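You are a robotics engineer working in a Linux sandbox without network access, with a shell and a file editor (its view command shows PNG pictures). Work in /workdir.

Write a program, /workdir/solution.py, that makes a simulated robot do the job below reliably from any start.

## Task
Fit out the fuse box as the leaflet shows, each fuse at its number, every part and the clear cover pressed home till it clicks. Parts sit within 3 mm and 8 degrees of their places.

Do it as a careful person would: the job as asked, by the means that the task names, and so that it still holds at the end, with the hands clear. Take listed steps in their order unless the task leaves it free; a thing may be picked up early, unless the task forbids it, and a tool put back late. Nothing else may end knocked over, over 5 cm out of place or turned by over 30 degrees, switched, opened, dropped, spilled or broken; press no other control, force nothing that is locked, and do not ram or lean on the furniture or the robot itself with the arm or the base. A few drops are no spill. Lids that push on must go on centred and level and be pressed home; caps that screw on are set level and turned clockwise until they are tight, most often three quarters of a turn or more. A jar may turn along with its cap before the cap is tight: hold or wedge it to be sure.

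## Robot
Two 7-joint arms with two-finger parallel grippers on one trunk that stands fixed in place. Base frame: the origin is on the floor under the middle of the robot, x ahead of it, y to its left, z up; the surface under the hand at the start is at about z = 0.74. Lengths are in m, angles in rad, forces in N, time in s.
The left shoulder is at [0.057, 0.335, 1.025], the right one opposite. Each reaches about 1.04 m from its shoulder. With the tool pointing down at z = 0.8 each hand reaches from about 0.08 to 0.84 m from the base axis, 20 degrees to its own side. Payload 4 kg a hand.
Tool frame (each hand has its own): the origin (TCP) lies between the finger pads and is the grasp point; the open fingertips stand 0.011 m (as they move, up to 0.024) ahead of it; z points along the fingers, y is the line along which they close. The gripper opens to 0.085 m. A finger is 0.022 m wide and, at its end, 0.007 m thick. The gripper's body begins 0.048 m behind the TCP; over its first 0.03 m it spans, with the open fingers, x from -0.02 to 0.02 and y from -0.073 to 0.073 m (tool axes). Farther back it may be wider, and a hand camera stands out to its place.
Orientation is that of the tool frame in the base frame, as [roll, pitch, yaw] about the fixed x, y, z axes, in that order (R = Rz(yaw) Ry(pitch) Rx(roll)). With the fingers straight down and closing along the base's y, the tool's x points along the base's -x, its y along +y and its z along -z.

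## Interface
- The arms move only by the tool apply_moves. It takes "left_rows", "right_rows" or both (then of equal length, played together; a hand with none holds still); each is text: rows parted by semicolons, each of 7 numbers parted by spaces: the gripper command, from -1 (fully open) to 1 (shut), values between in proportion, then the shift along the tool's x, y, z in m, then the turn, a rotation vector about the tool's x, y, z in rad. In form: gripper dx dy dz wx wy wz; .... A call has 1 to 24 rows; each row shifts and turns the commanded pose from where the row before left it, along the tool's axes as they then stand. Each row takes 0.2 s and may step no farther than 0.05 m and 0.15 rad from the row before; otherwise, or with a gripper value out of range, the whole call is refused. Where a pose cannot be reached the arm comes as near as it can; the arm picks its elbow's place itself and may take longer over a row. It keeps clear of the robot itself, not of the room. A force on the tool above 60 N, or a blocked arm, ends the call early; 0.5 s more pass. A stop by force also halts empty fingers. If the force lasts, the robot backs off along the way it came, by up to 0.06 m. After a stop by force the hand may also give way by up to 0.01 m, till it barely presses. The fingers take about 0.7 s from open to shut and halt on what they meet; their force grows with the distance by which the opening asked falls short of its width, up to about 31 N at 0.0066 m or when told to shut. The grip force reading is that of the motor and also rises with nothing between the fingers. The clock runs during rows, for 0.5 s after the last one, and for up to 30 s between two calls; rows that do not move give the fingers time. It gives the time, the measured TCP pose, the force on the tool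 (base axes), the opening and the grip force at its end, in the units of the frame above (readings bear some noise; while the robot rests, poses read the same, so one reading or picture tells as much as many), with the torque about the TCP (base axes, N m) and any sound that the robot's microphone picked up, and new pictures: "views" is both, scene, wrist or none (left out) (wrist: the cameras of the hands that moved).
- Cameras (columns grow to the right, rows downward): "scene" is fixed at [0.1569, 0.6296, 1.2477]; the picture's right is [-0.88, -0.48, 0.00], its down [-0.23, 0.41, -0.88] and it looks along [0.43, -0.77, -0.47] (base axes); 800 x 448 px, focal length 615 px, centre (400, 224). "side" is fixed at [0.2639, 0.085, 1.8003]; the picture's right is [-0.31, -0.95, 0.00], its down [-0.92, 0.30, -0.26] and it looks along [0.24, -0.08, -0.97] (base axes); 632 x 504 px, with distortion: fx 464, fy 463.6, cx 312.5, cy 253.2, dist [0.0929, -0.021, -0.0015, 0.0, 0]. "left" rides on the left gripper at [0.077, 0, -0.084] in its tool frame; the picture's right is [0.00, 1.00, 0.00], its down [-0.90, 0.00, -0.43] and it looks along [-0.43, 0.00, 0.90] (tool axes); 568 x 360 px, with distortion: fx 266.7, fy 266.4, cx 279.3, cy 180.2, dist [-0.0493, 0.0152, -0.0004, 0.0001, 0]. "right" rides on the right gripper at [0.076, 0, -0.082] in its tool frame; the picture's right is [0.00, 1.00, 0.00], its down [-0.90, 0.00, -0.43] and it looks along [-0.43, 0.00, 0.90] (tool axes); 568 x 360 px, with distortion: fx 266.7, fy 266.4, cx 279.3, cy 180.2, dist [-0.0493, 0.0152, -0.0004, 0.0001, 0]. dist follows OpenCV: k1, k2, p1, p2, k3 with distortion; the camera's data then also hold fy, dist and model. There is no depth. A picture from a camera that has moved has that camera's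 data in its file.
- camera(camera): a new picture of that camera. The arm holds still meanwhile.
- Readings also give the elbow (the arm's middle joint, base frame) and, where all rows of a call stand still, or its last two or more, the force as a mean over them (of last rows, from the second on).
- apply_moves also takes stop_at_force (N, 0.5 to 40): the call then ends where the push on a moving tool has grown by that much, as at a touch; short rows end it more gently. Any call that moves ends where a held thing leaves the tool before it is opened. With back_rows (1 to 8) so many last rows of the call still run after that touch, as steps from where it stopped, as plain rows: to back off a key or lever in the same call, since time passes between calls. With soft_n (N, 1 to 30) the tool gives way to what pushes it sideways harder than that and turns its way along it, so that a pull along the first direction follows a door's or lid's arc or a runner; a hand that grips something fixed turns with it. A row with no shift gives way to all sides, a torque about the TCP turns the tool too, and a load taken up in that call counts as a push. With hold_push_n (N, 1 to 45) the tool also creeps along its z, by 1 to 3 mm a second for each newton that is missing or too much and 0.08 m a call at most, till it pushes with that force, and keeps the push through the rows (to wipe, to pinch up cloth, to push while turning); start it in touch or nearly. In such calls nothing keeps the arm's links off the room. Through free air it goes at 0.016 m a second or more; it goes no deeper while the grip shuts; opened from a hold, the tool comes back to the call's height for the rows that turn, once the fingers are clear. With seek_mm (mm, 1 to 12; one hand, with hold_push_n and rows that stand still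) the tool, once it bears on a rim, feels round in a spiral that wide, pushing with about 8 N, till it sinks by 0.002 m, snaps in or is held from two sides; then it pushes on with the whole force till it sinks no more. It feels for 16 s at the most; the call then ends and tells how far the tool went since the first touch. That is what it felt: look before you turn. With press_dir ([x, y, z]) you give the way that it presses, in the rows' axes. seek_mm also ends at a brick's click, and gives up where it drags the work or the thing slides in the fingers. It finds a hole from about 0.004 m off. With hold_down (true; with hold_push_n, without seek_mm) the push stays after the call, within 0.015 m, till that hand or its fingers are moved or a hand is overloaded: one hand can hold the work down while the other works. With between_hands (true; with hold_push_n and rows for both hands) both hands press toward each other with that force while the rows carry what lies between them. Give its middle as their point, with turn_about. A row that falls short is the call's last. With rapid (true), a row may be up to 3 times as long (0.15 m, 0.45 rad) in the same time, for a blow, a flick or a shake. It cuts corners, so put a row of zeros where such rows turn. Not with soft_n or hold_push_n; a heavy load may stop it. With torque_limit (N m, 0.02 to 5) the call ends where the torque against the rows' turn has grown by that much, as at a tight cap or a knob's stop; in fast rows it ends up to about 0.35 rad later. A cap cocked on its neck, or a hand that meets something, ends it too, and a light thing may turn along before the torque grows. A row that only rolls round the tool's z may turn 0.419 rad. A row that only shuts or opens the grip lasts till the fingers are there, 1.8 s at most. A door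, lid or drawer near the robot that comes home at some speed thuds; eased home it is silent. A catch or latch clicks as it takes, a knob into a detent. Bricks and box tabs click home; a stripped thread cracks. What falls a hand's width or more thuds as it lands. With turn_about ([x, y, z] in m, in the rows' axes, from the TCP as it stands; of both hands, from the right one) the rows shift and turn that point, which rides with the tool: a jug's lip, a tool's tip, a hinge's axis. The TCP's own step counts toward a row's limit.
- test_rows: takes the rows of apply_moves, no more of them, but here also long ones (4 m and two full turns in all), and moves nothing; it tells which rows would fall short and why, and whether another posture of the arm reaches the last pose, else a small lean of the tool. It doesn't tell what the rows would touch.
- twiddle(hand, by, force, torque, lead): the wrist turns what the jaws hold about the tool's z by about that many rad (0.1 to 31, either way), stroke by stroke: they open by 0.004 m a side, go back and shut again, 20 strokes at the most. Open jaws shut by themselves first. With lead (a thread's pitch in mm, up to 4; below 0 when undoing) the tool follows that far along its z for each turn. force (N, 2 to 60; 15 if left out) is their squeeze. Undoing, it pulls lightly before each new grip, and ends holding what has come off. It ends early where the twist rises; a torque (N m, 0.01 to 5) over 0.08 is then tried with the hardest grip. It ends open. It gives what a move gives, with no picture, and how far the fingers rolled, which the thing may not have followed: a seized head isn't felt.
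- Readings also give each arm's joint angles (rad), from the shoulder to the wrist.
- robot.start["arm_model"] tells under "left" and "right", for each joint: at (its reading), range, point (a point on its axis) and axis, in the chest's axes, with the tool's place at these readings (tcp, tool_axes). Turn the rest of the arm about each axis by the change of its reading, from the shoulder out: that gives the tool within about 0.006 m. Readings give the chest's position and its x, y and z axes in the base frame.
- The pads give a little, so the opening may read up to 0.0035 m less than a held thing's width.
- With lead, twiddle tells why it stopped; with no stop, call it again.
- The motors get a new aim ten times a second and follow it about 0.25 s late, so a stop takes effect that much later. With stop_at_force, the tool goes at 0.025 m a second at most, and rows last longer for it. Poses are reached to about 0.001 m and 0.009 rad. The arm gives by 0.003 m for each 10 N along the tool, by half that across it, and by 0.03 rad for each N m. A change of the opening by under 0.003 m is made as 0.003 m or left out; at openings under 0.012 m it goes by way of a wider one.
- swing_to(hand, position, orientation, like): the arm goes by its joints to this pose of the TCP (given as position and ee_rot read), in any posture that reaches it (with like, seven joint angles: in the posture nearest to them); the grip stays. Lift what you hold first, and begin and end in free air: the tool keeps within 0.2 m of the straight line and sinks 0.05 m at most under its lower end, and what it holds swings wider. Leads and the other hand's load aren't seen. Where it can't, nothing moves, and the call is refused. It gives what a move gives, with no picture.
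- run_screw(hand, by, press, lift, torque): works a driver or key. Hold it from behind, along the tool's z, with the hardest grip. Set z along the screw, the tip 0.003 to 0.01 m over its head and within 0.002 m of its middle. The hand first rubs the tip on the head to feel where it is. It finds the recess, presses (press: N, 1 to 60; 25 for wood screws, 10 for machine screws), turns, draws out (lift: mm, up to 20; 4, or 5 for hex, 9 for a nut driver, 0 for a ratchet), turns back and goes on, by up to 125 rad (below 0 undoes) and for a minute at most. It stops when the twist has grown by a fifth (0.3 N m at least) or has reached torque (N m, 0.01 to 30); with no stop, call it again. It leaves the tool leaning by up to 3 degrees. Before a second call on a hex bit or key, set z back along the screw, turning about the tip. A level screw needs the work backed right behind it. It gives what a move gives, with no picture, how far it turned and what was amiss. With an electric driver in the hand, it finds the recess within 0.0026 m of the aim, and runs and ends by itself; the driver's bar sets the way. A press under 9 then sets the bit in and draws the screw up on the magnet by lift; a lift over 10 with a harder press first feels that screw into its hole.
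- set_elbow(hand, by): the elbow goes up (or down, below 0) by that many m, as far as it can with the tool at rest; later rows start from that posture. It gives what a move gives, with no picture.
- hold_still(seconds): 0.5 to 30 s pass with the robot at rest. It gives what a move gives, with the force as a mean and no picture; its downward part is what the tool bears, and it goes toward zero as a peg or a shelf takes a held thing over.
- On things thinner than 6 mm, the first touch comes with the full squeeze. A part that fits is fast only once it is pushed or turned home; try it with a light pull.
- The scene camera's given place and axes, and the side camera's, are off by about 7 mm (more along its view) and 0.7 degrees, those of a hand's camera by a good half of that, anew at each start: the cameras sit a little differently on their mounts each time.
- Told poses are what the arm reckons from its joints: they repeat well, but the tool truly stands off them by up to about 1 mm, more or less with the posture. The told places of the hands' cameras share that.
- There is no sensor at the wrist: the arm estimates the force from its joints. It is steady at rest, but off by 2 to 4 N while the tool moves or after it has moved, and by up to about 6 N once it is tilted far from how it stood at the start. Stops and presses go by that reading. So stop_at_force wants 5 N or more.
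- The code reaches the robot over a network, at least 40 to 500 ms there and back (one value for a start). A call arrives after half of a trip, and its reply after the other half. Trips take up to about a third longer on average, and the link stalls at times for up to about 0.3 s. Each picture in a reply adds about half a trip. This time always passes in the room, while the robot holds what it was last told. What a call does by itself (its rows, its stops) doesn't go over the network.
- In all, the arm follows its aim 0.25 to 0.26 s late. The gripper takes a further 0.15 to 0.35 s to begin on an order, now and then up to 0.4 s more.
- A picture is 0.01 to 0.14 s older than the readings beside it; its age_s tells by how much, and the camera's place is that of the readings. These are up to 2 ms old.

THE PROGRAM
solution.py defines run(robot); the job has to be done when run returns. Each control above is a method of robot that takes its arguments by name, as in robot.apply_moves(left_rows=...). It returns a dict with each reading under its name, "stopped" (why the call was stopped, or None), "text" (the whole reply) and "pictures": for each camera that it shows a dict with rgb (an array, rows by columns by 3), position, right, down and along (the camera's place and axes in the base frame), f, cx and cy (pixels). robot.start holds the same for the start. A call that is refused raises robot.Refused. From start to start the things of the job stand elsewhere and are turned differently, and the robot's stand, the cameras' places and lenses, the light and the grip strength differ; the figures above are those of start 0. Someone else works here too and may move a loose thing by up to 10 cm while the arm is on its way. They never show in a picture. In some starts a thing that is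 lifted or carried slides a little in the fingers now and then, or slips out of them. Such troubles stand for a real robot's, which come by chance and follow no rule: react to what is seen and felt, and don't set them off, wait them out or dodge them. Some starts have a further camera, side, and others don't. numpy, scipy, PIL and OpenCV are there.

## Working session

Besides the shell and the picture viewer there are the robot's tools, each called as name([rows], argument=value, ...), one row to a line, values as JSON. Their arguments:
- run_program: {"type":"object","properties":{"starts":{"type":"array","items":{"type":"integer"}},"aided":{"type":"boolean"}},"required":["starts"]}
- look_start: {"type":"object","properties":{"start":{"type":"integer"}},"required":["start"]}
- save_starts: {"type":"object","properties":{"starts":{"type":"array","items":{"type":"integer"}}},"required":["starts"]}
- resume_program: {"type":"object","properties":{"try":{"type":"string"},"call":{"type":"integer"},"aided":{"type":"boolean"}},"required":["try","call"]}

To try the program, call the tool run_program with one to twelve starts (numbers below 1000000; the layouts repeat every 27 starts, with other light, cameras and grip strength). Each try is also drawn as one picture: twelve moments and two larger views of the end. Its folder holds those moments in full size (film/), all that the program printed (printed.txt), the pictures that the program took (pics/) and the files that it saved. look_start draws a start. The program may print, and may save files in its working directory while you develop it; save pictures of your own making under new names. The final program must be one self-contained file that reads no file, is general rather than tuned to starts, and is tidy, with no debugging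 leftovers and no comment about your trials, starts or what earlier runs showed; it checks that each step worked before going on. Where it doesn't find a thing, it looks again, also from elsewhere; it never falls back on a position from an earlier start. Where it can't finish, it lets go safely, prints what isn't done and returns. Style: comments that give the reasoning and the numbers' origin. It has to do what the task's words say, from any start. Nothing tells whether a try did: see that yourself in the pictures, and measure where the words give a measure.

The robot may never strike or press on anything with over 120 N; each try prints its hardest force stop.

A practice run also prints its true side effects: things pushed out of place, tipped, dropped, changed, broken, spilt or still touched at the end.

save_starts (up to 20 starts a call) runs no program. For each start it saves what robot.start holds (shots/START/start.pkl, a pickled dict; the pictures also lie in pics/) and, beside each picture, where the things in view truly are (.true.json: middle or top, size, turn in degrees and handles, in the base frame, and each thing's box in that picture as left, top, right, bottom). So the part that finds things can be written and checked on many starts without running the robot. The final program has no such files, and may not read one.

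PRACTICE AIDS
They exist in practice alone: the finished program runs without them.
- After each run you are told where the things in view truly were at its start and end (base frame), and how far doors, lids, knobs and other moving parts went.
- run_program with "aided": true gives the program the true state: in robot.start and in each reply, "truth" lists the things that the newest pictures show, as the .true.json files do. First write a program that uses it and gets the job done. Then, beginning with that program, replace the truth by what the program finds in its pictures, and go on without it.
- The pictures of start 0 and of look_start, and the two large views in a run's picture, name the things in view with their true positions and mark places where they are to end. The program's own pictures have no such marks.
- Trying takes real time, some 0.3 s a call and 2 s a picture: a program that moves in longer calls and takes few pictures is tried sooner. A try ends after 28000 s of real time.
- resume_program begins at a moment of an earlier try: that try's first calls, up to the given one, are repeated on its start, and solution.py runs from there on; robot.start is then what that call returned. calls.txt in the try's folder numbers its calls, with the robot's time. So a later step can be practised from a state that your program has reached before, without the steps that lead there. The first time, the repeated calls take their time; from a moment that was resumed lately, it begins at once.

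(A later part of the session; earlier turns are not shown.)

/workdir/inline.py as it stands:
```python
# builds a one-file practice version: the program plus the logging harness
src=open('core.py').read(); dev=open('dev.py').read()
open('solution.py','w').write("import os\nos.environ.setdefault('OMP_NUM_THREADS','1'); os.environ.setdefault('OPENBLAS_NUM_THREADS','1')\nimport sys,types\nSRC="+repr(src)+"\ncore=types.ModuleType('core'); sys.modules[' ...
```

View /workdir/runs/039_start130/film.png

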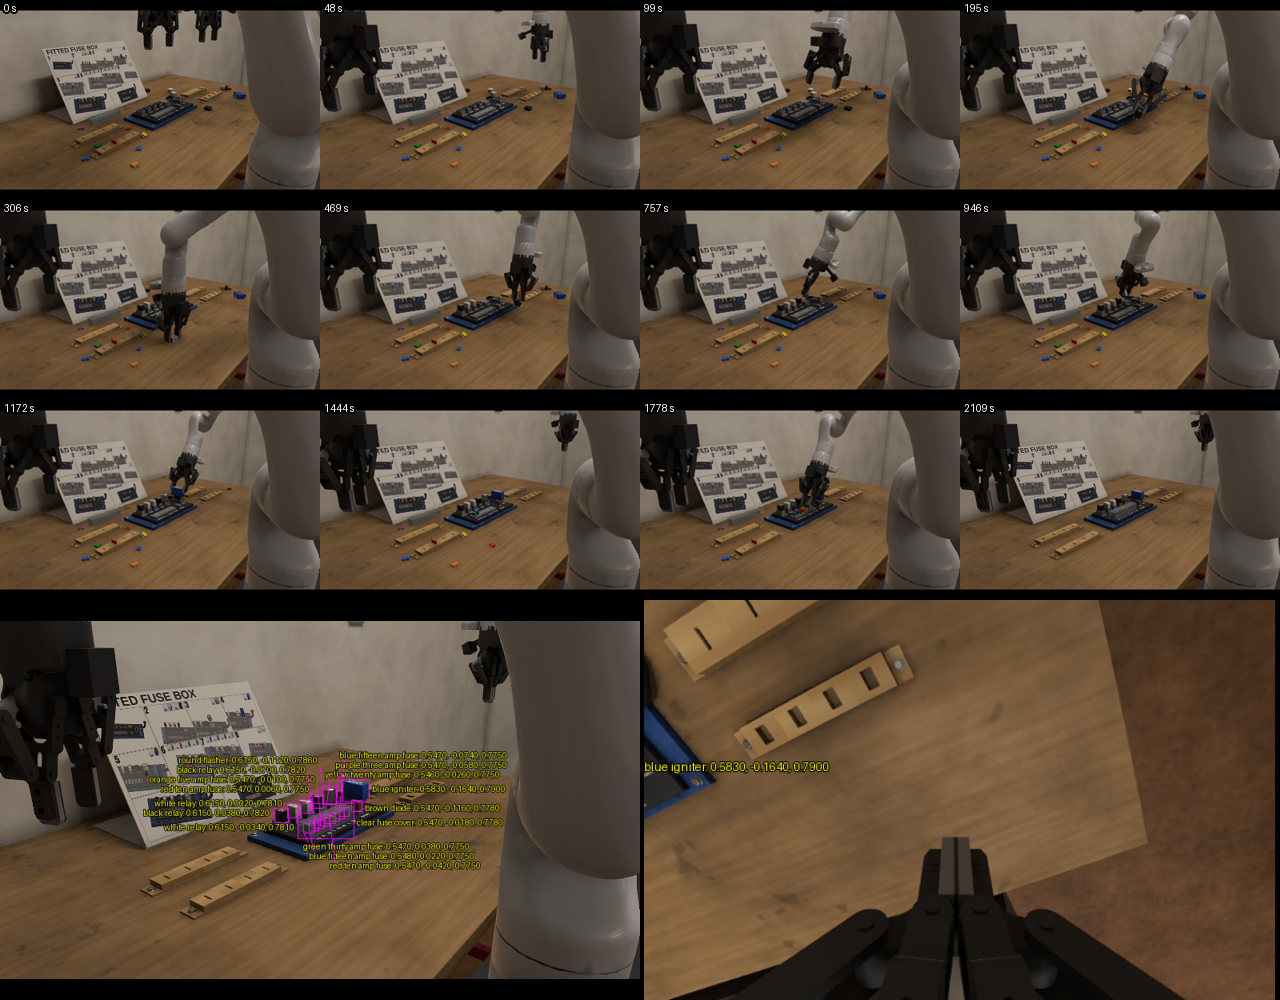

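```bash
cd /workdir; cat lg.py; python lg.py 039_start118 150 256 | cut -c1-210
```

```text
import sys,re
run,a,b=sys.argv[1],int(sys.argv[2]),int(sys.argv[3]); pat=sys.argv[4] if len(sys.argv)>4 else ''
import glob
n=0
for l in open(glob.glob(f'/workdir/runs/{run}*/log.txt')[0]):
    m=re.match(r'(?:## )?(\d+) ',l)
    if m: n=int(m.group(1))
    if a<=n<=b and re.search(pat,l) and 'can_follow' not in l: print(re.sub(r' +',' ',l.rstrip()).replace('(right hand)','').replace('(left hand)','').replace('the force on the tool changed by as much as was asked; the','TOUCH').replace('approach/first_reached','appr')[:170])
150 224s put_in/fetch/take r 1 [ 566.1 -565.4 764.4] w22.4 F [-2. -0. 3.]
151 225s put_in/fetch/take/draw_up r 1 14 [ 566.2 -564.6 775.3] w22.4 F [-1. 1. 0.]
152 226s put_in/fetch/take/draw_up/rise r 2 [ 565.5 -565. 809.6] w22.4 F [-0. -1. -2.]
154 230s put_in/fetch/lay_down/first_reached r 16 [410.3 113.2 841.7] w22.4 F [-2. -1. 1.] [ 0.9 0.8 -0.1 1.3 0. 1. -2.8] el 1.32
155 231s put_in/fetch/lay_down/first_reached r 1 [409.1 112.5 794.2] w22.4 F [-0. 0. 2.] [ 0.9 0.9 -0. 1.4 0. 0.9 -2.8] el 1.30
156 232s put_in/fetch/lay_down r 1 [409. 112.1 770.1] w22.4 F [-1. 0. 2.]
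157 234s put_in/fetch/lay_down/touch_down r 6 6 [409.1 112.8 764.1] w22.4 F [-1. -0. 3.] in row 6 : TOUCH
158 236s put_in/fetch/lay_down/let_go r 1 [409.2 112.9 764.1] w30.4 F [-1. 0. 2.]
159 237s put_in/fetch/lay_down/let_go/rise r 3 [407.9 112.7 819.2] w30.4 F [ 0. -2. 1.]
160 put_in/fetch/lay_down look
 new white relay [409.5 113.1 746.8] flat head -16 cant 0 q 0.95 cr 0
162 242s put_in/pick/appr r 16 [396.4 67.5 797.6] w34.4 F [-0. 2. 0.] [ 0.5 0.7 -0.1 2.2 0.8 -0.5 -1.1] el 1.33
163 244s put_in/pick/appr r 7 [391.3 46.4 788.4] w34.4 F [ 1. 3. -0.] [ 0.6 1. 0.2 2.4 0.8 -1.3 0.1] el 1.25
164 245s put_in/pick/approach r 1 [391.7 47.5 788.6] w34.4 F [ 1. 2. -1.]
165 put_in/pick/approach look
 track True white relay [409.3 112.6 746.8] flat head -16 cant 0 q 0.95 cr 0 moved [-0.2 -0.5 -0. ] 0.1
 chosen axis 0 off 0 lean 60 tilt -0 open 34 tiplow 739.7 aside -2 at [403.7 92.5 760.9]
166 246s put_in/pick r 2 [402.9 92.3 765.9] w34.4 F [ 1. 1. -0.]
167 248s put_in/pick/touch_down r 5 6 [403. 92.2 761.3] w34.4 F [1. 1. 0.] in row 5 : TOUCH
168 249s put_in/pick/take r 1 [402.9 92.3 761.8] w22.4 F [0. 1. 1.]
169 250s put_in/pick/take/draw_up r 1 14 [403.1 92.5 773.2] w22.4 F [ 2. 2. -0.]
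170 252s put_in/pick/take/draw_up/rise r 2 [403. 92.5 805.8] w22.4 F [2. 2. 0.]
172 256s put_in/insert/first_reached r 16 [459. -11.3 831.4] w22.4 F [1. 2. 0.] foot [-140.3 78.1 31.5] [ 0.8 0.8 0.7 2.1 1.5 -1. 1.4] el 1.33
173 258s put_in/insert/first_reached r 8 [487.5 -63.3 842.2] w22.4 F [ 1. 2. -1.] foot [-110.1 18.7 38. ] [ 0.7 0.7 0.7 1.9 1.9 -1.1 2.3] el 1.34
175 260s put_in/insert r 4 [665.1 -63.2 844.1] w22.4 F [ 1. -0. 1.] foot [67.4 19.9 40. ] [ 0.5 1. 0.7 1.2 2. -1.3 1.9] el 1.24
176 262s put_in/insert r 3 10 [666. -63.1 817.7] w22.4 F [1. 1. 2.] foot [68.6 20.1 13.6]
177 263s put_in/insert r 1 [664.2 -62.5 816.7] w22.4 F [0. 1. 1.] foot [66.5 20.6 12.6]
178 265s put_in/insert/push r 6 7 [664.8 -62.5 812.8] w22.4 F [0. 3. 5.] foot [67.2 20.8 8.7]
179 266s put_in/insert/push r 6 20 [664.3 -62.6 806.4] w22.4 F [ 2. 2. 15.] foot [67. 21.1 2.5] heard: snap
180 268s put_in/let_go r 1 [664.3 -62.8 806.2] w30.4 F [1. 1. 1.]
181 269s put_in/let_go/rise r 2 [663.5 -62.5 830.9] w30.4 F [2. 2. 1.]
183 271s press/first_reached r 4 [666.2 -49.8 846.6] w0.0 F [-1. 0. 0.] [ 0.7 1.1 0.9 0.8 2.3 -1.5 1.5] el 1.20
184 272s press r 1 [664.9 -48.5 827.9] w0.0 F [-1. 0. 1.]
185 274s press/push r 6 16 [664.3 -50.4 821.9] w0.0 F [-0. -1. 16.]
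186 275s press/rise r 2 [664.4 -49.3 864.1] w0.0 F [-1. 1. 1.]
## 186 t=275 cpu=52 real=547 white relay is home
 grips right 16 2.6 axis 0 off 0 lean 20 tilt -0 open 34 tiplow 740.5 aside -0 0.1s
 grips left 12 5.0 axis 2 off 0 lean 40 tilt 0 open 45 tiplow 740.8 aside -4 0.1s
188 278s put_in/fetch/appr r 9 [ 729.5 -172.3 818.1] w34.0 F [-2. 2. 2.] [ 0.7 1.1 1. 1.3 1.9 -1. 0.8] el 1.22
189 278s put_in/fetch/approach r 1 [ 727.7 -172. 817.4] w34.0 F [-2. 1. 1.]
190 put_in/fetch/approach look
 track True white relay [ 752.6 -163.5 746.8] flat head -70 cant 0 q 0.92 cr 0 moved [-0.8 0.1 0. ] 0.6
 chosen axis 0 off 0 lean 20 tilt -0 open 34 tiplow 740.5 aside 0 at [ 746. -165.9 766.2]
191 280s put_in/fetch r 1 [ 739.7 -168.8 790. ] w34.0 F [-1. 2. 1.]
192 284s put_in/fetch/touch_down r 16 6 [ 745.4 -164.9 765.8] w34.0 F [-1. 1. 3.] in row 16 : TOUCH
193 285s put_in/fetch/take r 1 [ 745.7 -165.1 766.7] w22.4 F [-1. 0. 4.]
194 286s put_in/fetch/take/draw_up r 1 14 [ 744.8 -164.4 777.6] w22.4 F [-2. 2. 1.]
195 287s put_in/fetch/take/draw_up/rise r 2 [ 745.1 -165.3 811.5] w22.4 F [-0. 2. 2.]
197 291s put_in/fetch/lay_down/first_reached r 14 [407.7 106.7 797.5] w22.4 F [ 0. 1. -0.] [ 1.3 0.8 0.8 1.8 1.9 -0.7 1.5] el 1.31
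198 291s put_in/fetch/lay_down r 1 [406.8 105.9 772. ] w22.4 F [-1. 0. 0.]
199 293s put_in/fetch/lay_down/touch_down r 6 6 [407.1 105.4 766.6] w22.4 F [-0. 1. 1.] in row 6 : TOUCH
200 295s put_in/fetch/lay_down/let_go r 1 [407.2 105.5 766.6] w30.4 F [0. 1. 0.]
201 296s put_in/fetch/lay_down/let_go/rise r 3 [406.2 106. 821.7] w30.4 F [ 1. 2. -0.]
202 put_in/fetch/lay_down look
 new white relay [410. 114.3 746.8] flat head 163 cant 0 q 0.93 cr 0
 grips right 16 1.0 axis 0 off 0 lean 0 tilt -0 open 34 tiplow 740.5 aside 0 0.1s
 grips left 16 1.0 axis 0 off 0 lean 0 tilt -0 open 34 tiplow 740.5 aside 0 0.1s
204 299s put_in/fetch/appr r 3 [410.6 113.9 818.5] w34.4 F [-0. 1. 1.] [ 1.4 1. 1. 1.4 2.3 -1.2 1. ] el 1.25
205 300s put_in/fetch/approach r 1 [409.8 114.1 819.4] w34.4 F [1. 1. 1.]
206 put_in/fetch/approach look
 track True white relay [409.9 114.3 746.8] flat head 165 cant 0 q 0.93 cr 0 moved [-0.1 -0. -0. ] 1.4
 chosen axis 0 off 0 lean 0 tilt 0 open 34 tiplow 740.5 aside 0 at [409.9 114.3 763.8]
207 302s put_in/fetch r 1 [410.4 115.6 788.9] w34.4 F [-1. -0. 0.]
208 306s put_in/fetch/touch_down r 16 6 [409.8 114.2 763.3] w34.4 F [ 0. -0. 2.] in row 16 : TOUCH
209 307s put_in/fetch/take r 1 [409.7 114.3 764.4] w22.4 F [-0. 0. 4.]
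210 309s put_in/fetch/take/draw_up r 1 14 [409.4 113.7 774.2] w22.4 F [0. 0. 0.]
211 310s put_in/fetch/take/draw_up/rise r 2 [409.3 113.8 810.5] w22.4 F [0. 1. 0.]
213 313s put_in/fetch/lay_down/first_reached r 11 [428.9 82.1 793.8] w22.4 F [-0. 1. 1.] [ 1.2 0.9 0.6 1.4 2.6 -1. 2.4] el 1.28
214 314s put_in/fetch/lay_down r 1 [428. 82.4 769.6] w22.4 F [0. 1. 0.]
215 316s put_in/fetch/lay_down/touch_down r 6 6 [429.1 83.1 764.5] w22.4 F [0. 1. 1.] in row 6 : TOUCH
216 317s put_in/fetch/lay_down/let_go r 1 [428.3 82.8 764.2] w30.4 F [1. 1. 1.]
217 318s put_in/fetch/lay_down/let_go/rise r 3 [427.9 82.2 819.3] w30.4 F [ 0. -0. -0.]
218 put_in/fetch/lay_down look
 new white relay [429.3 82. 746.8] flat head 74 cant 0 q 0.92 cr 0
 grips right 16 1.0 axis 0 off 0 lean 0 tilt 0 open 34 tiplow 740.5 aside 0 0.2s
 grips left 16 1.0 axis 0 off 0 lean 0 tilt 0 open 34 tiplow 740.5 aside 0 0.2s
220 322s put_in/fetch/appr r 1 [429.8 83. 818.5] w34.4 F [-1. 0. -0.] [ 1.2 0.9 0.6 1.4 2.6 -1. 2.4] el 1.29
221 322s put_in/fetch/approach r 1 [429.5 81.5 819.1] w34.4 F [-1. 1. -1.]
222 put_in/fetch/approach look
 track True white relay [429.4 82.1 746.8] flat head 73 cant 0 q 0.92 cr 0 moved [ 0.1 0. -0. ] 1.2
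 chosen axis 0 off 0 lean 0 tilt -0 open 34 tiplow 740.5 aside 0 at [429.4 82.1 763.8]
223 324s put_in/fetch r 1 [429.3 82.3 788.4] w34.4 F [-0. -0. 3.]
224 328s put_in/fetch/touch_down r 16 6 [429.6 82.6 763.3] w34.4 F [0. 1. 3.] in row 16 : TOUCH
225 329s put_in/fetch/take r 1 [429.8 82.7 764.2] w22.8 F [1. 0. 5.]
226 330s put_in/fetch/take/draw_up r 1 14 [429.9 82.5 775.7] w22.8 F [1. 0. 2.]
227 331s put_in/fetch/take/draw_up/rise r 2 [429.4 82.2 809.2] w22.8 F [-2. -0. 1.]
229 334s put_in/fetch/lay_down/first_reached r 11 [408.9 112.5 792.9] w22.8 F [0. 0. 1.] [ 1.4 1. 0.9 1.4 2.3 -1.1 1. ] el 1.24
230 335s put_in/fetch/lay_down r 1 [408.5 112.4 770.6] w22.8 F [0. 1. 1.]
231 336s put_in/fetch/lay_down/touch_down r 6 6 [407.8 112.6 764.3] w22.8 F [2. 1. 2.] in row 6 : TOUCH
232 338s put_in/fetch/lay_down/let_go r 1 [407.8 112.6 764.3] w30.4 F [2. 1. 1.]
233 339s put_in/fetch/lay_down/let_go/rise r 3 [408.5 111.7 819.6] w30.4 F [-0. 1. 0.]
234 put_in/fetch/lay_down look
 new white relay [408.1 112.1 746.8] flat head -16 cant 0 q 0.95 cr 0
235 342s put_in/pick/appr/park/untwist r 4 [ 357.6 113.1 1000.3] w34.4 F [ 1. -1. -0.] [ 1.5 0.7 1.1 1.3 2.5 -1.5 0.8] el 1.34
236 345s put_in/pick/appr/park/untwist r swing_to [ 715.7 71.7 1135.2] w34.4 F [0. 1. 0.] [ 0.8 0.6 0.7 1.4 1.7 -0.6 0.5] el 1.38
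237 348s put_in/pick/appr/park/untwist r swing_to [ 769.9 -450.8 1127.4] w34.4 F [-2. 2. -0.] [0.2 0.4 0.4 1.6 0.9 0.3 0.2] el 1.40
238 352s put_in/pick/appr/park/untwist r swing_to [ 433.5 -499.6 985.9] w34.4 F [0. 1. 1.] [-0.4 0.3 0. 1.7 -0. 1.1 0. ] el 1.43
 grips right 16 1.0 axis 0 off 0 lean 0 tilt 0 open 34 tiplow 740.5 aside 0 0.2s
 grips left 16 1.0 axis 0 off 0 lean 0 tilt 0 open 34 tiplow 740.5 aside 0 0.2s
240 356s put_in/fetch/appr r 14 [410. 111.9 821.9] w34.4 F [ 0. -0. -0.] [ 1.2 0.9 0.6 1.4 -0.5 1. -2.4] el 1.29
241 357s put_in/fetch/approach r 1 [408.5 111.3 818.5] w34.4 F [ 2. 0. -0.]
242 put_in/fetch/approach look
 track True white relay [408.1 112.5 746.8] flat head -17 cant 0 q 0.95 cr 0 moved [0.1 0.3 0. ] 0.6
 chosen axis 0 off 0 lean 0 tilt 0 open 34 tiplow 740.5 aside -0 at [408.1 112.5 763.8]
243 359s put_in/fetch r 1 [407. 114.6 788.8] w34.4 F [2. 1. 0.]
244 363s put_in/fetch/touch_down r 16 6 [407. 112.5 763.2] w34.4 F [-1. 0. 1.] in row 16 : TOUCH
245 364s put_in/fetch/take r 1 [407.6 112.5 764.1] w22.8 F [1. 0. 3.]
246 366s put_in/fetch/take/draw_up r 1 14 [408.4 112.6 774.1] w22.8 F [-1. 0. -0.]
247 367s put_in/fetch/take/draw_up/rise r 2 [407.6 111.7 809.7] w22.8 F [ 1. 1. -0.]
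249 368s put_in/fetch/lay_down/first_reached r 1 [409. 113.1 794.1] w22.8 F [-1. 0. 1.] [ 1.2 0.9 0.6 1.4 -0.5 1. -2.4] el 1.28
250 368s put_in/fetch/lay_down r 1 [409.8 112.2 770. ] w22.8 F [-2. -0. 1.]
251 370s put_in/fetch/lay_down/touch_down r 6 6 [408.1 112.5 764.2] w22.8 F [-2. 0. 2.] in row 6 : TOUCH
252 371s put_in/fetch/lay_down/let_go r 1 [408.1 112.5 764.2] w31.6 F [-2. 0. 2.]
253 372s put_in/fetch/lay_down/let_go/rise r 3 [408.1 112.5 819. ] w31.6 F [-0. 0. 0.]
254 put_in/fetch/lay_down look
 new white relay [408.6 112.5 746.8] flat head -17 cant 0 q 0.95 cr 0
## 254 t=372 cpu=62 real=684 white relay: it will not lie ready
255 375s rise r 2 [407.9 112.1 858.9] w31.6 F [ 0. 2. -0.]
```

```bash
cd /workdir && cat src/e_parts.py
```

```text
# ---------------------------------------------------------------- the parts

class Kind:
    """A kind of part, with sizes in mm as measured in close pictures. Its frame has the origin in
    the middle of the body, x along the width, y through the thickness and z away from the pins."""

    def __init__(self, name, colours, size, pins, grip, force):
        self.name, self.colours = name, colours
        self.size = np.array(size) * MM
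        self.width, self.thickness, self.height = self.size
        self.body = Shape(np.eye(4), self.size / 2)
        pins = Shape.spans(*pins).moved(frame(-Z * self.height / 2)) if pins else Shape()
        self.shape = self.body + pins
        self.looks = [(self.body, colours), (pins, METAL)]      # the pieces that a camera sees
        self.pin_length = -self.shape.corners()[:, 2].min() - self.height / 2
        self.radius = np.linalg.norm(self.shape.corners(), axis=1).max()
        self.grip = grip * MM       # how far above the body's foot the fingertips take it
        self.force = force          # a little more than its catch takes (N)
        self.cloud = np.concatenate([place(pose, grid(*[np.linspace(-1, 1, 9)] * 3) * half)
                                     for pose, half in zip(self.shape.poses, self.shape.halves)])


def blades(inner, outer, length, rows=(0,)):
    return [((side * inner, side * outer), (y - 0.6, y + 0.6), (-length, 0)) for side in (-1, 1) for y in rows]


FUSES = {amps: Kind(f"{colour} {amps} A fuse", {colour: 1, "white": 0.4}, (19.6, 5.6, 13.3),
                    blades(1.7, 7.4, 6.7), 10.5, 14)
         for amps, colour in {30: "green", 20: "yellow", 15: "blue", 10: "red", 5: "orange", 3: "purple"}.items()}
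BLACK_RELAY, WHITE_RELAY = (Kind(f"{name} relay", {name: 1, "grey": grey}, (22, 15, 25.3),
                                 blades(2.1, 8, 7.7, (-4, 4)), 18, 20)
                            for name, grey in (("black", 0.45), ("white", 0.9)))
IGNITER = Kind("igniter", {"blue": 1}, (53.3, 24, 35.5), [((-14.5, 14.5), (-6, 6), (-11.5, 0))], 20, 24)
DIODE = Kind("diode", {"brown": 1}, (18, 10.6, 17), blades(1.7, 7.2, 7), 12, 18)
FLASHER = Kind("flasher", dict(white=1, grey=1, black=0.7), (28, 28, 33), blades(1.7, 9.1, 9), 20, 18)
# Its can shows grey where it mirrors the ceiling, and elsewhere whatever it lies on.
FLASHER.looks = [(Mirror.spans(((-14.1, 14.1), (-14.1, 14.1), (-11.5, 16))), FLASHER.colours),
                 (Can.spans(((-14, 14), (-14, 14), (-11.5, 16.5))), FLASHER.colours | dict(wood=0.5)),
                 (Can.spans(((-14.5, 14.5), (-14.5, 14.5), (-16.5, -11.5))), dict(black=1, grey=0.3)),
                 (FLASHER.looks[1][0], METAL | dict(black=0.55, wood=0.35))]
COVER = Kind("cover", dict(grey=1, white=1, blue=0.5), (31, 135, 27), [], 15, 24)      # the blue plate shows through it
COVER.looks = [(Shape.spans(((-15.5, 15.5), (-67.5, 67.5), (12, 13.5))), COVER.colours)]        # its walls hardly show
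KINDS = [*FUSES.values(), BLACK_RELAY, WHITE_RELAY, FLASHER, IGNITER, DIODE, COVER]
LOOKALIKES = [(BLACK_RELAY, WHITE_RELAY, FLASHER, COVER), (FUSES[15], IGNITER)]

# The ways to rest on a level top; where the pins point sideways, they point along y.
FLAT, UPRIGHT, HEAD_DOWN = frame(turn=X * np.pi / 2), np.eye(4), frame(turn=X * np.pi)
ON_EDGE = FLAT @ frame(turn=Z * np.pi / 2)
HALF_TURN = frame(turn=Z * np.pi)       # every part looks and fits the same after this
PLAUSIBLE = 0.55        # a guess that stands out less than this from what is round it is dropped
RANDOM = np.random.default_rng(0)


def resting(kind, rest, floor, slotted=False):
    """The pose of a part that rests that way on the floor. If that has slots, an upright one has its pins in one."""
    bearing = kind.body if rest is UPRIGHT and slotted else kind.shape
    return shifted(rest, Z * (floor - bearing.moved(rest).corners()[:, 2].min()))


class Sight:
    """The pixels of one view round a place, as rays, and how well each suits each piece of a part."""

    def __init__(self, view, kind, middle, bench):
        pitch, reach = place(inverse(view.pose), middle)[2] / view.focal[0], 1.25 * kind.radius + 6 * MM
        stride = int(reach / pitch / 60) + 1
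        columns, rows = (np.arange(max(at - reach / pitch, 0), min(at + reach / pitch, size), stride).astype(int)
                         for at, size in zip(view.pixels(middle), view.size))
        patch = np.ix_(rows, columns)
        self.eye, self.kind, self.rays = view.eye, kind, view.rays(grid(rows, columns)[:, ::-1])
        self.pixel_area = (stride * pitch) ** 2

        def depth(shape):
            return (shape.near(middle, 2 * reach) + view.fingers).depths(self.eye, self.rays).min(0)

        @functools.cache
        def shown(name, fine):
            """How likely each ray shows this material, and the same where no known thing could have given it.
            The lettering on the case may pass for pins, but is too fine to pass for a body."""
            share = cv2.GaussianBlur(view.shows({name: 1}), (0, 0), 0.8)[patch].ravel()
            lettering = LABELS.moved(bench.box) if fine and name in NEUTRAL else Shape()
            return np.array([share, share * np.isinf(depth(bench.lookalikes(view, name) + lettering))])

        # A ray counts 1 if it tells of the piece, -1 if it shows another colour, -0.3 if it is explained already.
        shares = [sum(shown(name, number > 0) * weight for name, weight in colours.items())
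                  for number, (_, colours) in enumerate(kind.looks)]
        self.suits = [0.7 * own + 1.3 * telling - 1 for own, telling in shares]
        self.telling, self.screen = 2 * shares[0][1] - 1, depth(bench.fixtures())

    def covered(self, poses, picks=slice(None), grown=0.0):
        """For each piece of the part and each pose, the rays that meet this piece first."""
        rays = self.rays[picks]
        depths = np.array([shape.grown(grown).moved(poses).depths(self.eye, rays)
                           .reshape(-1, len(shape.poses), len(rays)).min(1) for shape, _ in self.kind.looks])
        return (depths == depths.min(0)) & (depths < self.screen[picks])

    def scores(self, poses, picks=slice(None)):
        """The area that suits the part at each pose, less the area that doesn't."""
        return self.pixel_area * sum(hit @ suit[picks] for hit, suit in zip(self.covered(poses, picks), self.suits))

    def ranks(self, poses):
        """Like scores, but quicker: only a sample of the rays on which the poses differ is cast."""
        hits = self.covered(poses[:6])
        picks = np.flatnonzero((hits != hits[:, :1]).any((0, 1)))
        return max(1, len(picks) / 400) * self.scores(poses, RANDOM.permutation(np.r_[picks, 0])[:400])

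    def contrast(self, pose):
        """The area in sight of those pieces that differ from wood, and how much better their colour
        suits there than in a band round the part (1 at best)."""
        inside = self.covered(pose)[:, 0] & [["wood" not in colours] for _, colours in self.kind.looks]
        near, far = (self.covered(pose, grown=by * MM).any((0, 1)) for by in (2, 5))
        inner, outer = ((values * zone).sum() / max(zone.sum(), 1)
                        for values, zone in ((self.suits, inside), (self.telling, far & ~near)))
        return inside.sum() * self.pixel_area, (inner - outer) / 2


def polish(sights, pose, axes, spread, rounds, fault=lambda poses: 0):
    """Improves a pose by the cross-entropy method: random steps (mm and degrees, in the given axes,
    about the part's middle), of which the best set the next round's middle and spread."""
    pivot = frame(pose[:3, 3], turn_of(axes))

    def stepped(steps):
        return pivot @ frame(steps[..., :3], steps[..., 3:]) @ inverse(pivot) @ pose

    mean, scatter = np.zeros(6), np.diag((spread * np.repeat([MM, DEG], 3)) ** 2)
    for _ in range(rounds):
        steps = RANDOM.multivariate_normal(np.zeros(6), scatter, 24, method="eigh", check_valid="ignore")
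        steps = np.stack([steps, -steps], 1).reshape(-1, 6)
        poses = stepped(mean + steps)
        best = steps[np.argsort(fault(poses) - sum(sight.ranks(poses) for sight in sights))[:10]]
        mean, scatter = mean + best.mean(0), 0.3 * scatter + 0.7 * best.T @ best / len(best)
    return stepped(mean)


class Part:
    """A loose part near a place, with the pose that suits the three best views of it."""

    def __init__(self, kind, middle, views, bench, careful=False):
        self.kind, self.inspected = kind, careful
        self.views = sorted((view for view in views if view.faces(middle)), key=lambda view: view.rating(middle))[:3]
        sights = [Sight(view, kind, middle, bench) for view in self.views]
        fixtures = bench.fixtures().near(middle, 3 * kind.radius)

        def scores(poses):
            return sum(sight.scores(poses) for sight in sights)

        def merit(fit):
            # Nearly all parts lie flat, so another way of resting has to suit a twentieth better.
            return scores(fit[0])[0] * (1 if fit[2] is FLAT else 0.95)

        # What seems to lie on a rack or a socket may lie beside it, on the table or on the case.
        floor, ground = (1 - shape.depths(np.r_[middle[:2], 1], -Z[None]).min(initial=1 - bench.table)
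                         for shape in (fixtures, CASE.grown((-4 * MM, -4 * MM, 0)).moved(bench.box)))
        floors = {floor, ground} if floor > ground + 5 * MM else {floor}
        rests = [UPRIGHT] if kind is COVER else [FLAT, UPRIGHT, HEAD_DOWN] + [ON_EDGE] * (kind is not FLASHER)
        headings = frame(np.r_[middle[:2], 0], np.outer(np.arange(0, 180, 15) * DEG, Z))
        roll, shift, fits = 30 * (kind is FLASHER), 2 + 0.08 * kind.radius / MM, []
        for rest, floor in itertools.product(rests, floors):
            pose = resting(kind, rest, floor, slotted=floor > ground + 7 * MM and floor > TABLE + 12 * MM)
            first = headings[sum(sight.ranks(headings @ pose) for sight in sights).argmax()]
            # The body's outline hardly tells which end has the pins, so all four ways get a chance.
            for quarter in range(4 if abs(rest[2, 2]) < 0.5 else 1):
                axes = first @ frame(turn=Z * quarter * np.pi / 2)
                spread = [shift, shift, 0, 0, roll * (rest is FLAT), 8]
                fits.append((polish(sights, axes @ pose, axes, spread, 4), rest is FLAT, rest))
        likely = sorted(fits, key=merit)[-4:]
        fits = [(polish(sights, pose, level_axes(pose), [0.8, 0.8, 0, 0, roll * flat / 2, 2], 8), flat, rest)
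                for pose, flat, rest in likely[-2:]]
        self.pose, _, self.rest = max(fits, key=merit)
        self.crowded = kind.shape.gaps(self.pose, (RACKS + HARDWARE).moved(bench.box))[0] < 3 * MM
        if self.crowded and len(sights) > 1 and careful:
            # It may lean on what it touches. It can neither sink into that nor float above it.
            slotless = (TABLE_TOP + HARDWARE).moved(bench.box).near(middle, 3 * kind.radius)

            def fault(poses):
                sunk = -np.minimum(kind.body.gaps(poses, fixtures), kind.shape.gaps(poses, slotless))
                afloat = kind.shape.gaps(poses, fixtures)
                return len(sights) * kind.radius * (1.5 * np.maximum(sunk - MM, 0) + 0.7 * np.maximum(afloat - MM, 0))

            poses = np.array([polish(sights, shifted(pose, 3 * MM * Z), np.eye(4), [2, 2, 2.5, 18, 18, 8], 16, fault)
                              for pose, _, _ in likely + fits])
            worth = scores(poses) - fault(poses)
            if worth.max() > 1.03 * (scores(self.pose) - fault(self.pose))[0]:
                self.pose, self.rest = poses[worth.argmax()], None
        if kind is FLASHER and careful:
            self.find_roll(sights)
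        self.score = scores(self.pose)[0] / len(sights)
        self.area, self.quality = self.standing_out(sights)

    def find_roll(self, sights):
        """Turns the flasher about its axis till its blades fit. Each view may be shifted a little by itself."""
        shifts = frame(grid(*[(-0.7 * MM, 0, 0.7 * MM)] * 2, [0]))
        foot = place(self.pose, -Z * self.kind.height / 2)
        for rolls in (np.arange(-90, 90, 10), np.arange(-12, 13, 2)):
            poses, total = self.pose @ frame(turn=np.outer(rolls * DEG, Z)), 0
            for sight in sights:
                picks = np.linalg.norm(np.cross(unit(sight.rays), foot - sight.eye), axis=1) < 15 * MM
                if picks.any():
                    total = total + np.max([sight.scores(shift @ poses, picks) for shift in shifts], 0)
            self.pose = poses[np.convolve(np.pad(total, 1, "edge"), (1, 2, 1), "valid").argmax()]

    def standing_out(self, sights):
        areas, contrasts = np.transpose([sight.contrast(self.pose) for sight in sights])
        return areas.max(), areas @ contrasts / max(areas.sum(), 1e-9)

    def track(self, view, bench):
        """Trims the pose to a new close view. Gives whether the part lies as was thought."""
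        sight, before = Sight(view, self.kind, self.middle, bench), self.pose
        # One view may be too flat to tell the heading, so a heading that came from three close ones stays.
        self.pose = polish([sight], before, np.eye(4), [1.5, 1.5, 0, 0, 0, 0 if self.inspected else 3], 10)
        distance, angle = apart(before, self.pose)
        if distance > 6 * MM or angle > 12 * DEG or self.standing_out([sight])[1] < 0.45:
            # A side that lies in the shade may pass for wood, and so lead the fit astray.
            self.pose = before
            return self.inspected and self.standing_out([sight])[1] > 0.15
        if self.inspected or self.kind is COVER:
            return True
        # Seen from afar, the wrong side may have been taken for the one with the pins.
        turned = frame(self.middle, np.outer((1, 2, 3), Z * np.pi / 2)) @ shifted(self.pose, -self.middle)
        rivals = np.array([polish([sight], pose, np.eye(4), [1.5, 1.5, 0, 0, 0, 1], 4) for pose in turned])
        sights = [sight] + [Sight(earlier, self.kind, self.middle, bench) for earlier in self.views]
        own, *others = sum(sight.scores(np.r_[[self.pose], rivals]) for sight in sights)
        return own > 0.98 * max(others)

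    def doubt(self):
        """Notes that its pose is not to be relied on till it has been looked at closely again."""
        self.rest, self.inspected = None, False

    @property
    def lies_free(self):
        """Whether it rests on the open table in its usual way."""
        return self.rest is (UPRIGHT if self.kind is COVER else FLAT) and not self.crowded

    @property
    def needs_a_look(self):
        """Whether the pose, or the kind, may be wrong. A plainly seen part stands out by 0.8 or more."""
        return not self.inspected and (not self.lies_free or self.kind is FLASHER or self.quality < 0.75)

    @property
    def middle(self):
        return self.pose[:3, 3]

    def shape(self):
        return self.kind.shape.moved(self.pose)

    def overlaps(self, other):
        return self.kind.body.gaps(self.pose, other.shape())[0] < -3 * MM


def has_shifted(view, kind, pose):
    """Whether a fuse that is held upright has slid or turned in the fingers. Down the picture its side
    and its top are two bands on the table; their bounds tell its place, and their widths its turn."""
    across, up = view.tool[:3, 1], pose[:3, 2]
    near = np.cross(up, across)
    near *= np.sign(near @ (view.eye - pose[:3, 3]))
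    slides, turns = grid(np.arange(-8, 8, 0.1) * MM, np.arange(-30, 18) * DEG).T
    poses = frame(pose[:3, 3] + np.outer(slides, up), np.outer(turns, np.cross(near, up)))
    edges = np.array([near * y * kind.thickness / 2 + up * z * kind.height / 2 for y, z in ((1, -1), (1, 1), (-1, 1))])
    bounds = view.pixels(edges @ poses[:, :3, :3].transpose(0, 2, 1) + poses[:, None, :3, 3])[..., 1]
    rows = np.arange(bounds.min() - 2, bounds.max() + 2, 0.1)
    columns = view.pixels(pose[:3, 3] + np.outer(np.linspace(-0.4, 0.4, 17) * kind.width, across))[:, 0]
    tones = np.median(np.log(view.colours(np.stack(np.meshgrid(columns, rows), -1)) + 15), 1)
    tones -= 0.6 * tones.mean(1, keepdims=True)     # hue counts for more than brightness
    sums = np.cumsum(np.r_[[np.zeros(3)], tones - tones.mean(0)], 0)
    bounds = np.pad(np.searchsorted(rows, bounds), ((0, 0), (1, 1)), constant_values=(0, len(rows)))
    best = ((np.diff(sums[bounds], axis=1) ** 2).sum(-1) / np.maximum(np.diff(bounds), 1)).sum(1).argmax()
    # Blur widens the bright top, so that a fuse that sits true reads as -1.8 +- 0.9 mm and -9 +- 1.5 degrees.
    return abs(slides[best] + 1.8 * MM) > 4 * MM or abs(turns[best] + 9 * DEG) > 4.5 * DEG


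def level_axes(pose):
    """Level axes whose y points the way of the part's pins or, if it stands, of its own y."""
    way = -pose[:3, 2] if abs(pose[2, 2]) < 0.9 else pose[:3, 1]
    return frame(turn=Z * np.arctan2(-way[0], way[1]))
```

```bash
cd /workdir && awk '/^234 /,/^241 /' runs/039_start118/log.txt | cut -c1-220; echo; python lg.py 039_start118 255 305 'appr|##|new|SLIP|left the' | cut -c1-170; grep -c untwist runs/039_*/log.txt
```

```text
234 put_in/fetch/lay_down look 
   new white relay [408.1 112.1 746.8] flat head -16 cant 0 q 0.95 cr 0
235 342s put_in/pick/approach/first_reached/park/untwist r 4 [ 357.6  113.1 1000.3] w34.4 F [ 1. -1. -0.]   [ 1.5  0.7  1.1  1.3  2.5 -1.5  0.8] el 1.34
236 345s put_in/pick/approach/first_reached/park/untwist r swing_to [ 715.7   71.7 1135.2] w34.4 F [0. 1. 0.]   [ 0.8  0.6  0.7  1.4  1.7 -0.6  0.5] el 1.38
237 348s put_in/pick/approach/first_reached/park/untwist r swing_to [ 769.9 -450.8 1127.4] w34.4 F [-2.  2. -0.]   [0.2 0.4 0.4 1.6 0.9 0.3 0.2] el 1.40
238 352s put_in/pick/approach/first_reached/park/untwist r swing_to [ 433.5 -499.6  985.9] w34.4 F [0. 1. 1.]   [-0.4  0.3  0.   1.7 -0.   1.1  0. ] el 1.43
   grips right 16 1.0 axis 0 off 0 lean 0 tilt 0 open 34 tiplow 740.5 aside 0 0.2s
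   grips left 16 1.0 axis 0 off 0 lean 0 tilt 0 open 34 tiplow 740.5 aside 0 0.2s
240 356s put_in/fetch/approach/first_reached r 14 [410.  111.9 821.9] w34.4 F [ 0. -0. -0.]   [ 1.2  0.9  0.6  1.4 -0.5  1.  -2.4] el 1.29
241 357s put_in/fetch/approach r 1 [408.5 111.3 818.5] w34.4 F [ 2.  0. -0.]   

257 378s put_in/pick/appr/park r 14 [ 435.4 -499.6 987.6] w34.4 F [-0. 1. 1.] [-0.5 0.3 -0.1 1.7 0. 1.1 -0. ] el 1.43
259 383s put_in/fetch/appr r 14 [409.4 111.2 815.9] w34.4 F [ 0. -2. 0.] [ 1.2 0.9 0.6 1.4 -0.5 1. -2.4] el 1.29
260 384s put_in/fetch/approach r 1 [408.1 112.9 817.9] w34.4 F [ 0. -2. 0.]
261 put_in/fetch/approach look
 new white relay [408.8 112.6 746.8] flat head -17 cant 0 q 0.95 cr 0
275 404s put_in/pick/appr/park r 14 [ 435.5 -498.7 989. ] w34.4 F [-2. -0. 1.] [-0.5 0.3 -0.1 1.7 0. 1.1 -0. ] el 1.43
277 408s put_in/fetch/appr r 14 [405.1 113.1 815.8] w34.4 F [ 0. -1. 1.] [ 1.2 0.9 0.6 1.4 -0.5 1. -2.4] el 1.29
278 408s put_in/fetch/approach r 1 [408.1 111.6 820.4] w34.4 F [-0. 1. 1.]
279 put_in/fetch/approach look
 new white relay [428.4 82.6 746.8] flat head -16 cant 0 q 0.95 cr 0
293 430s put_in/pick/appr r 16 [415.1 37.9 797.8] w34.4 F [ 1. 2. -0.] [ 0. 0.9 -0.7 2.2 0.1 -0.3 -0.2] el 1.29
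294 432s put_in/pick/appr r 7 [409.5 16. 788.7] w34.4 F [ 2. 2. -1.] [-0.1 1.1 -0.5 2.3 0.7 -0.9 0.5] el 1.22
295 432s put_in/pick/approach r 1 [409.2 16.5 787.8] w34.4 F [ 2. 2. -1.]
296 put_in/pick/approach look
303 442s put_in/insert/first_reached r 16 [435.2 30.9 814.6] w0.0 F [ 2. 2. -2.] foot [-154. 128.7 26.5] in row 5 : the held thing left the tool; the commanded pose is no
## 303 t=442 cpu=68 real=773 white relay: it slipped out of the fingers
runs/039_start118/log.txt:22
runs/039_start119/log.txt:9
runs/039_start120/log.txt:18
runs/039_start122/log.txt:7
runs/039_start123/log.txt:5
runs/039_start128/log.txt:3
runs/039_start129/log.txt:12
runs/039_start130/log.txt:19
runs/039_start131/log.txt:6
runs/039_start132/log.txt:1
runs/039_start133/log.txt:14
runs/039_start134/log.txt:2
```

```bash
cd /workdir && python lg.py 039_start128 340 385 | cut -c1-170; grep -h "no:" runs/039_*/log.txt | cut -c1-150 | head -30
```

```text
340 540s put_in/locate/inspect r 16 [430.3 104.7 828.6] w84.8 F [0. 1. 0.] [ 0.9 1. -0.1 1. 0.2 1.4 -0.6] el 1.25
341 542s put_in/locate/inspect r 8 [430.9 106.8 831.8] w84.8 F [ 0. -0. 1.] [ 0.7 1. -0.4 1.1 0.4 1.3 0.4] el 1.27
342 put_in/locate/inspect look
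344 545s put_in/locate/inspect r 11 [445.6 92.5 832.8] w84.8 F [-1. 2. 1.] [ 0.7 0.9 -0.2 1.1 0. 1.2 -0.8] el 1.28
345 put_in/locate/inspect look
347 550s put_in/locate/inspect r 8 [366. 90.9 799.8] w84.8 F [-0. 2. -1.] [ 1.6 0.9 0.2 1.9 1.4 0.8 -2.8] el 1.27
348 put_in/locate/inspect look
 inspected flasher -> flasher [431.1 92.7 753.6] flat head -13 cant 0 q 0.87 cr 0 roll 32
350 559s put_in/pick/appr r 16 [411.1 34.7 839.6] w39.7 F [-1. 1. -0.] [ 0.3 0.9 -0.9 1.6 0.8 1.1 -0.2] el 1.29
352 562s put_in/pick/appr/park r 12 [ 432.5 -500.7 987.2] w39.7 F [0. 2. 0.] [-1. 0.4 -0.8 1.7 0.3 1.2 -0.3] el 1.41
353 565s put_in/pick/appr/park/untwist r swing_to [ 433.6 -500.4 986.2] w39.7 F [-2. 2. -1.] [-0.4 0.3 0. 1.7 -0. 1.1 0. ] el 1.43
355 569s put_in/pick/appr r 16 [417.5 29.7 828. ] w39.7 F [-1. -1. -1.] [ 0.3 0.7 -0.7 1.8 0.5 0.5 0.2] el 1.34
356 571s put_in/pick/appr r 6 [416.9 26.5 788.1] w39.7 F [-2. -1. -1.] [-0.1 1.1 -0.6 2.3 0.8 -0.7 0.6] el 1.21
357 572s put_in/pick/approach r 1 [416.3 28.7 788.8] w39.7 F [-3. -1. -0.]
358 put_in/pick/approach look
 track True flasher [430.6 92. 753.6] flat head -13 cant 0 q 0.87 cr 0 roll 32 moved [-0.6 -0.7 0. ] 0.0
 chosen axis 0 off 0 lean 60 tilt -0 open 40 tiplow 740.2 aside 3 at [426.4 73.8 761.1]
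359 574s put_in/pick r 2 [425.8 74.2 766.8] w39.7 F [-1. -2. -0.]
360 576s put_in/pick/touch_down r 6 6 [426.9 73.4 761.2] w40.0 F [-2. 1. 1.] in row 6 : TOUCH
361 577s put_in/pick/take r 1 [426.6 73.5 761.8] w27.5 F [-2. -1. 4.]
362 578s put_in/pick/take/draw_up r 1 14 [425.6 73.8 772.6] w27.5 F [-2. 0. -1.]
363 579s put_in/pick/take/draw_up/rise r 2 [425.8 73.1 807.1] w27.5 F [-2. -1. -2.]
365 583s put_in/insert/first_reached/park r 15 [ 431.9 -500.3 985.8] w27.2 F [ 0. 3. -1.] foot [-153.7 -537.2 180.9] [-1.1 0.5 -0.9 1.7 0.4 1.2 -0.4] el 1.40
366 586s put_in/insert/first_reached/park/untwist r swing_to [ 433.8 -500.5 986.5] w27.2 F [-1. 0. -0.] foot [-151.8 -537.4 181.6] [-0.4 0.3 -0. 1.7 0. 1.1 0. ] el 1.43
## 366 t=586 cpu=108 real=1054 flasher: the arm cannot reach the socket
368 591s lay_down/first_reached r 16 [421.1 75.7 826.1] w27.2 F [ 0. -0. 0.] [ 0.4 0.8 -0.6 1.7 0.6 0.6 0.1] el 1.33
369 593s lay_down/first_reached r 6 [422.7 72.9 791. ] w27.2 F [-2. -0. -1.] [ 0.1 1.1 -0.5 2.2 0.7 -0.8 0.4] el 1.23
370 594s lay_down r 1 [422.2 74.9 767.8] w27.2 F [-1. 0. -0.]
371 596s lay_down/touch_down r 6 6 [422.1 73.8 764.1] w27.2 F [-1. -1. 1.] in row 5 : TOUCH
372 597s lay_down/touch_down r 5 6 [422.4 74.2 764.2] w27.2 F [-3. -1. 2.] in row 4 : TOUCH
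373 599s lay_down/touch_down r 5 6 [422.4 74.3 764.2] w27.2 F [-2. -0. 1.] in row 4 : TOUCH
374 600s lay_down/let_go r 1 [422.3 74.1 763.9] w35.2 F [-2. -1. 1.]
375 601s lay_down/let_go/rise r 3 [421.6 74. 819.2] w35.2 F [-1. 0. -3.]
376 lay_down look
 new flasher [429.2 95.8 753.6] flat head -13 cant 2 q 0.90 cr 0 roll 31
378 606s put_in/locate/inspect r 9 [429.7 109.7 830.8] w85.1 F [-0. 3. 1.] [ 0.9 0.9 -0.2 1.1 0.2 1.2 0.5] el 1.28
379 put_in/locate/inspect look
381 609s put_in/locate/inspect r 10 [474.3 50.7 800.5] w85.1 F [0. 1. 2.] [-0. 1.3 -0.8 1.1 -0.1 1.3 2. ] el 1.12
382 put_in/locate/inspect look
384 612s put_in/locate/inspect r 10 [414.2 95.5 831.2] w85.1 F [ 1. -0. -1.] [ 0.7 0.8 -0.5 1.5 0.6 0.9 1.7] el 1.32
385 put_in/locate/inspect look
 inspected flasher -> flasher [428.9 96.2 753.6] flat head -14 cant 2 q 0.87 cr 0 roll 27
278 put_in/locate/inspect/can_follow no: right hand would fall short: row 22, 23, 24 (row 22: the arm would meet the robot's body; short by 0.001 m an
279 put_in/locate/inspect/can_follow no: right hand would fall short: row 24 (row 24: the arm would meet the robot's body; short by 0.005 m and 0.14 r
387 put_in/locate/inspect/can_follow no: right hand would fall short: row 8 (row 8: the arm would meet the robot's body; short by 0.004 m and 0.052 ra
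388 put_in/locate/inspect/can_follow no: right hand would fall short: row 11 (row 11: the arm would meet the robot's body; short by 0.005 m and 0.122 
418 put_in/locate/inspect/can_follow no: right hand would fall short: row 5, 6, 7, 8 (row 5: the arm would meet the robot's body; short by 0.003 m and
419 put_in/locate/inspect/can_follow no: right hand would fall short: row 8, 9, 10, 11 (row 8: the arm would meet the robot's body; short by 0.006 m a
```

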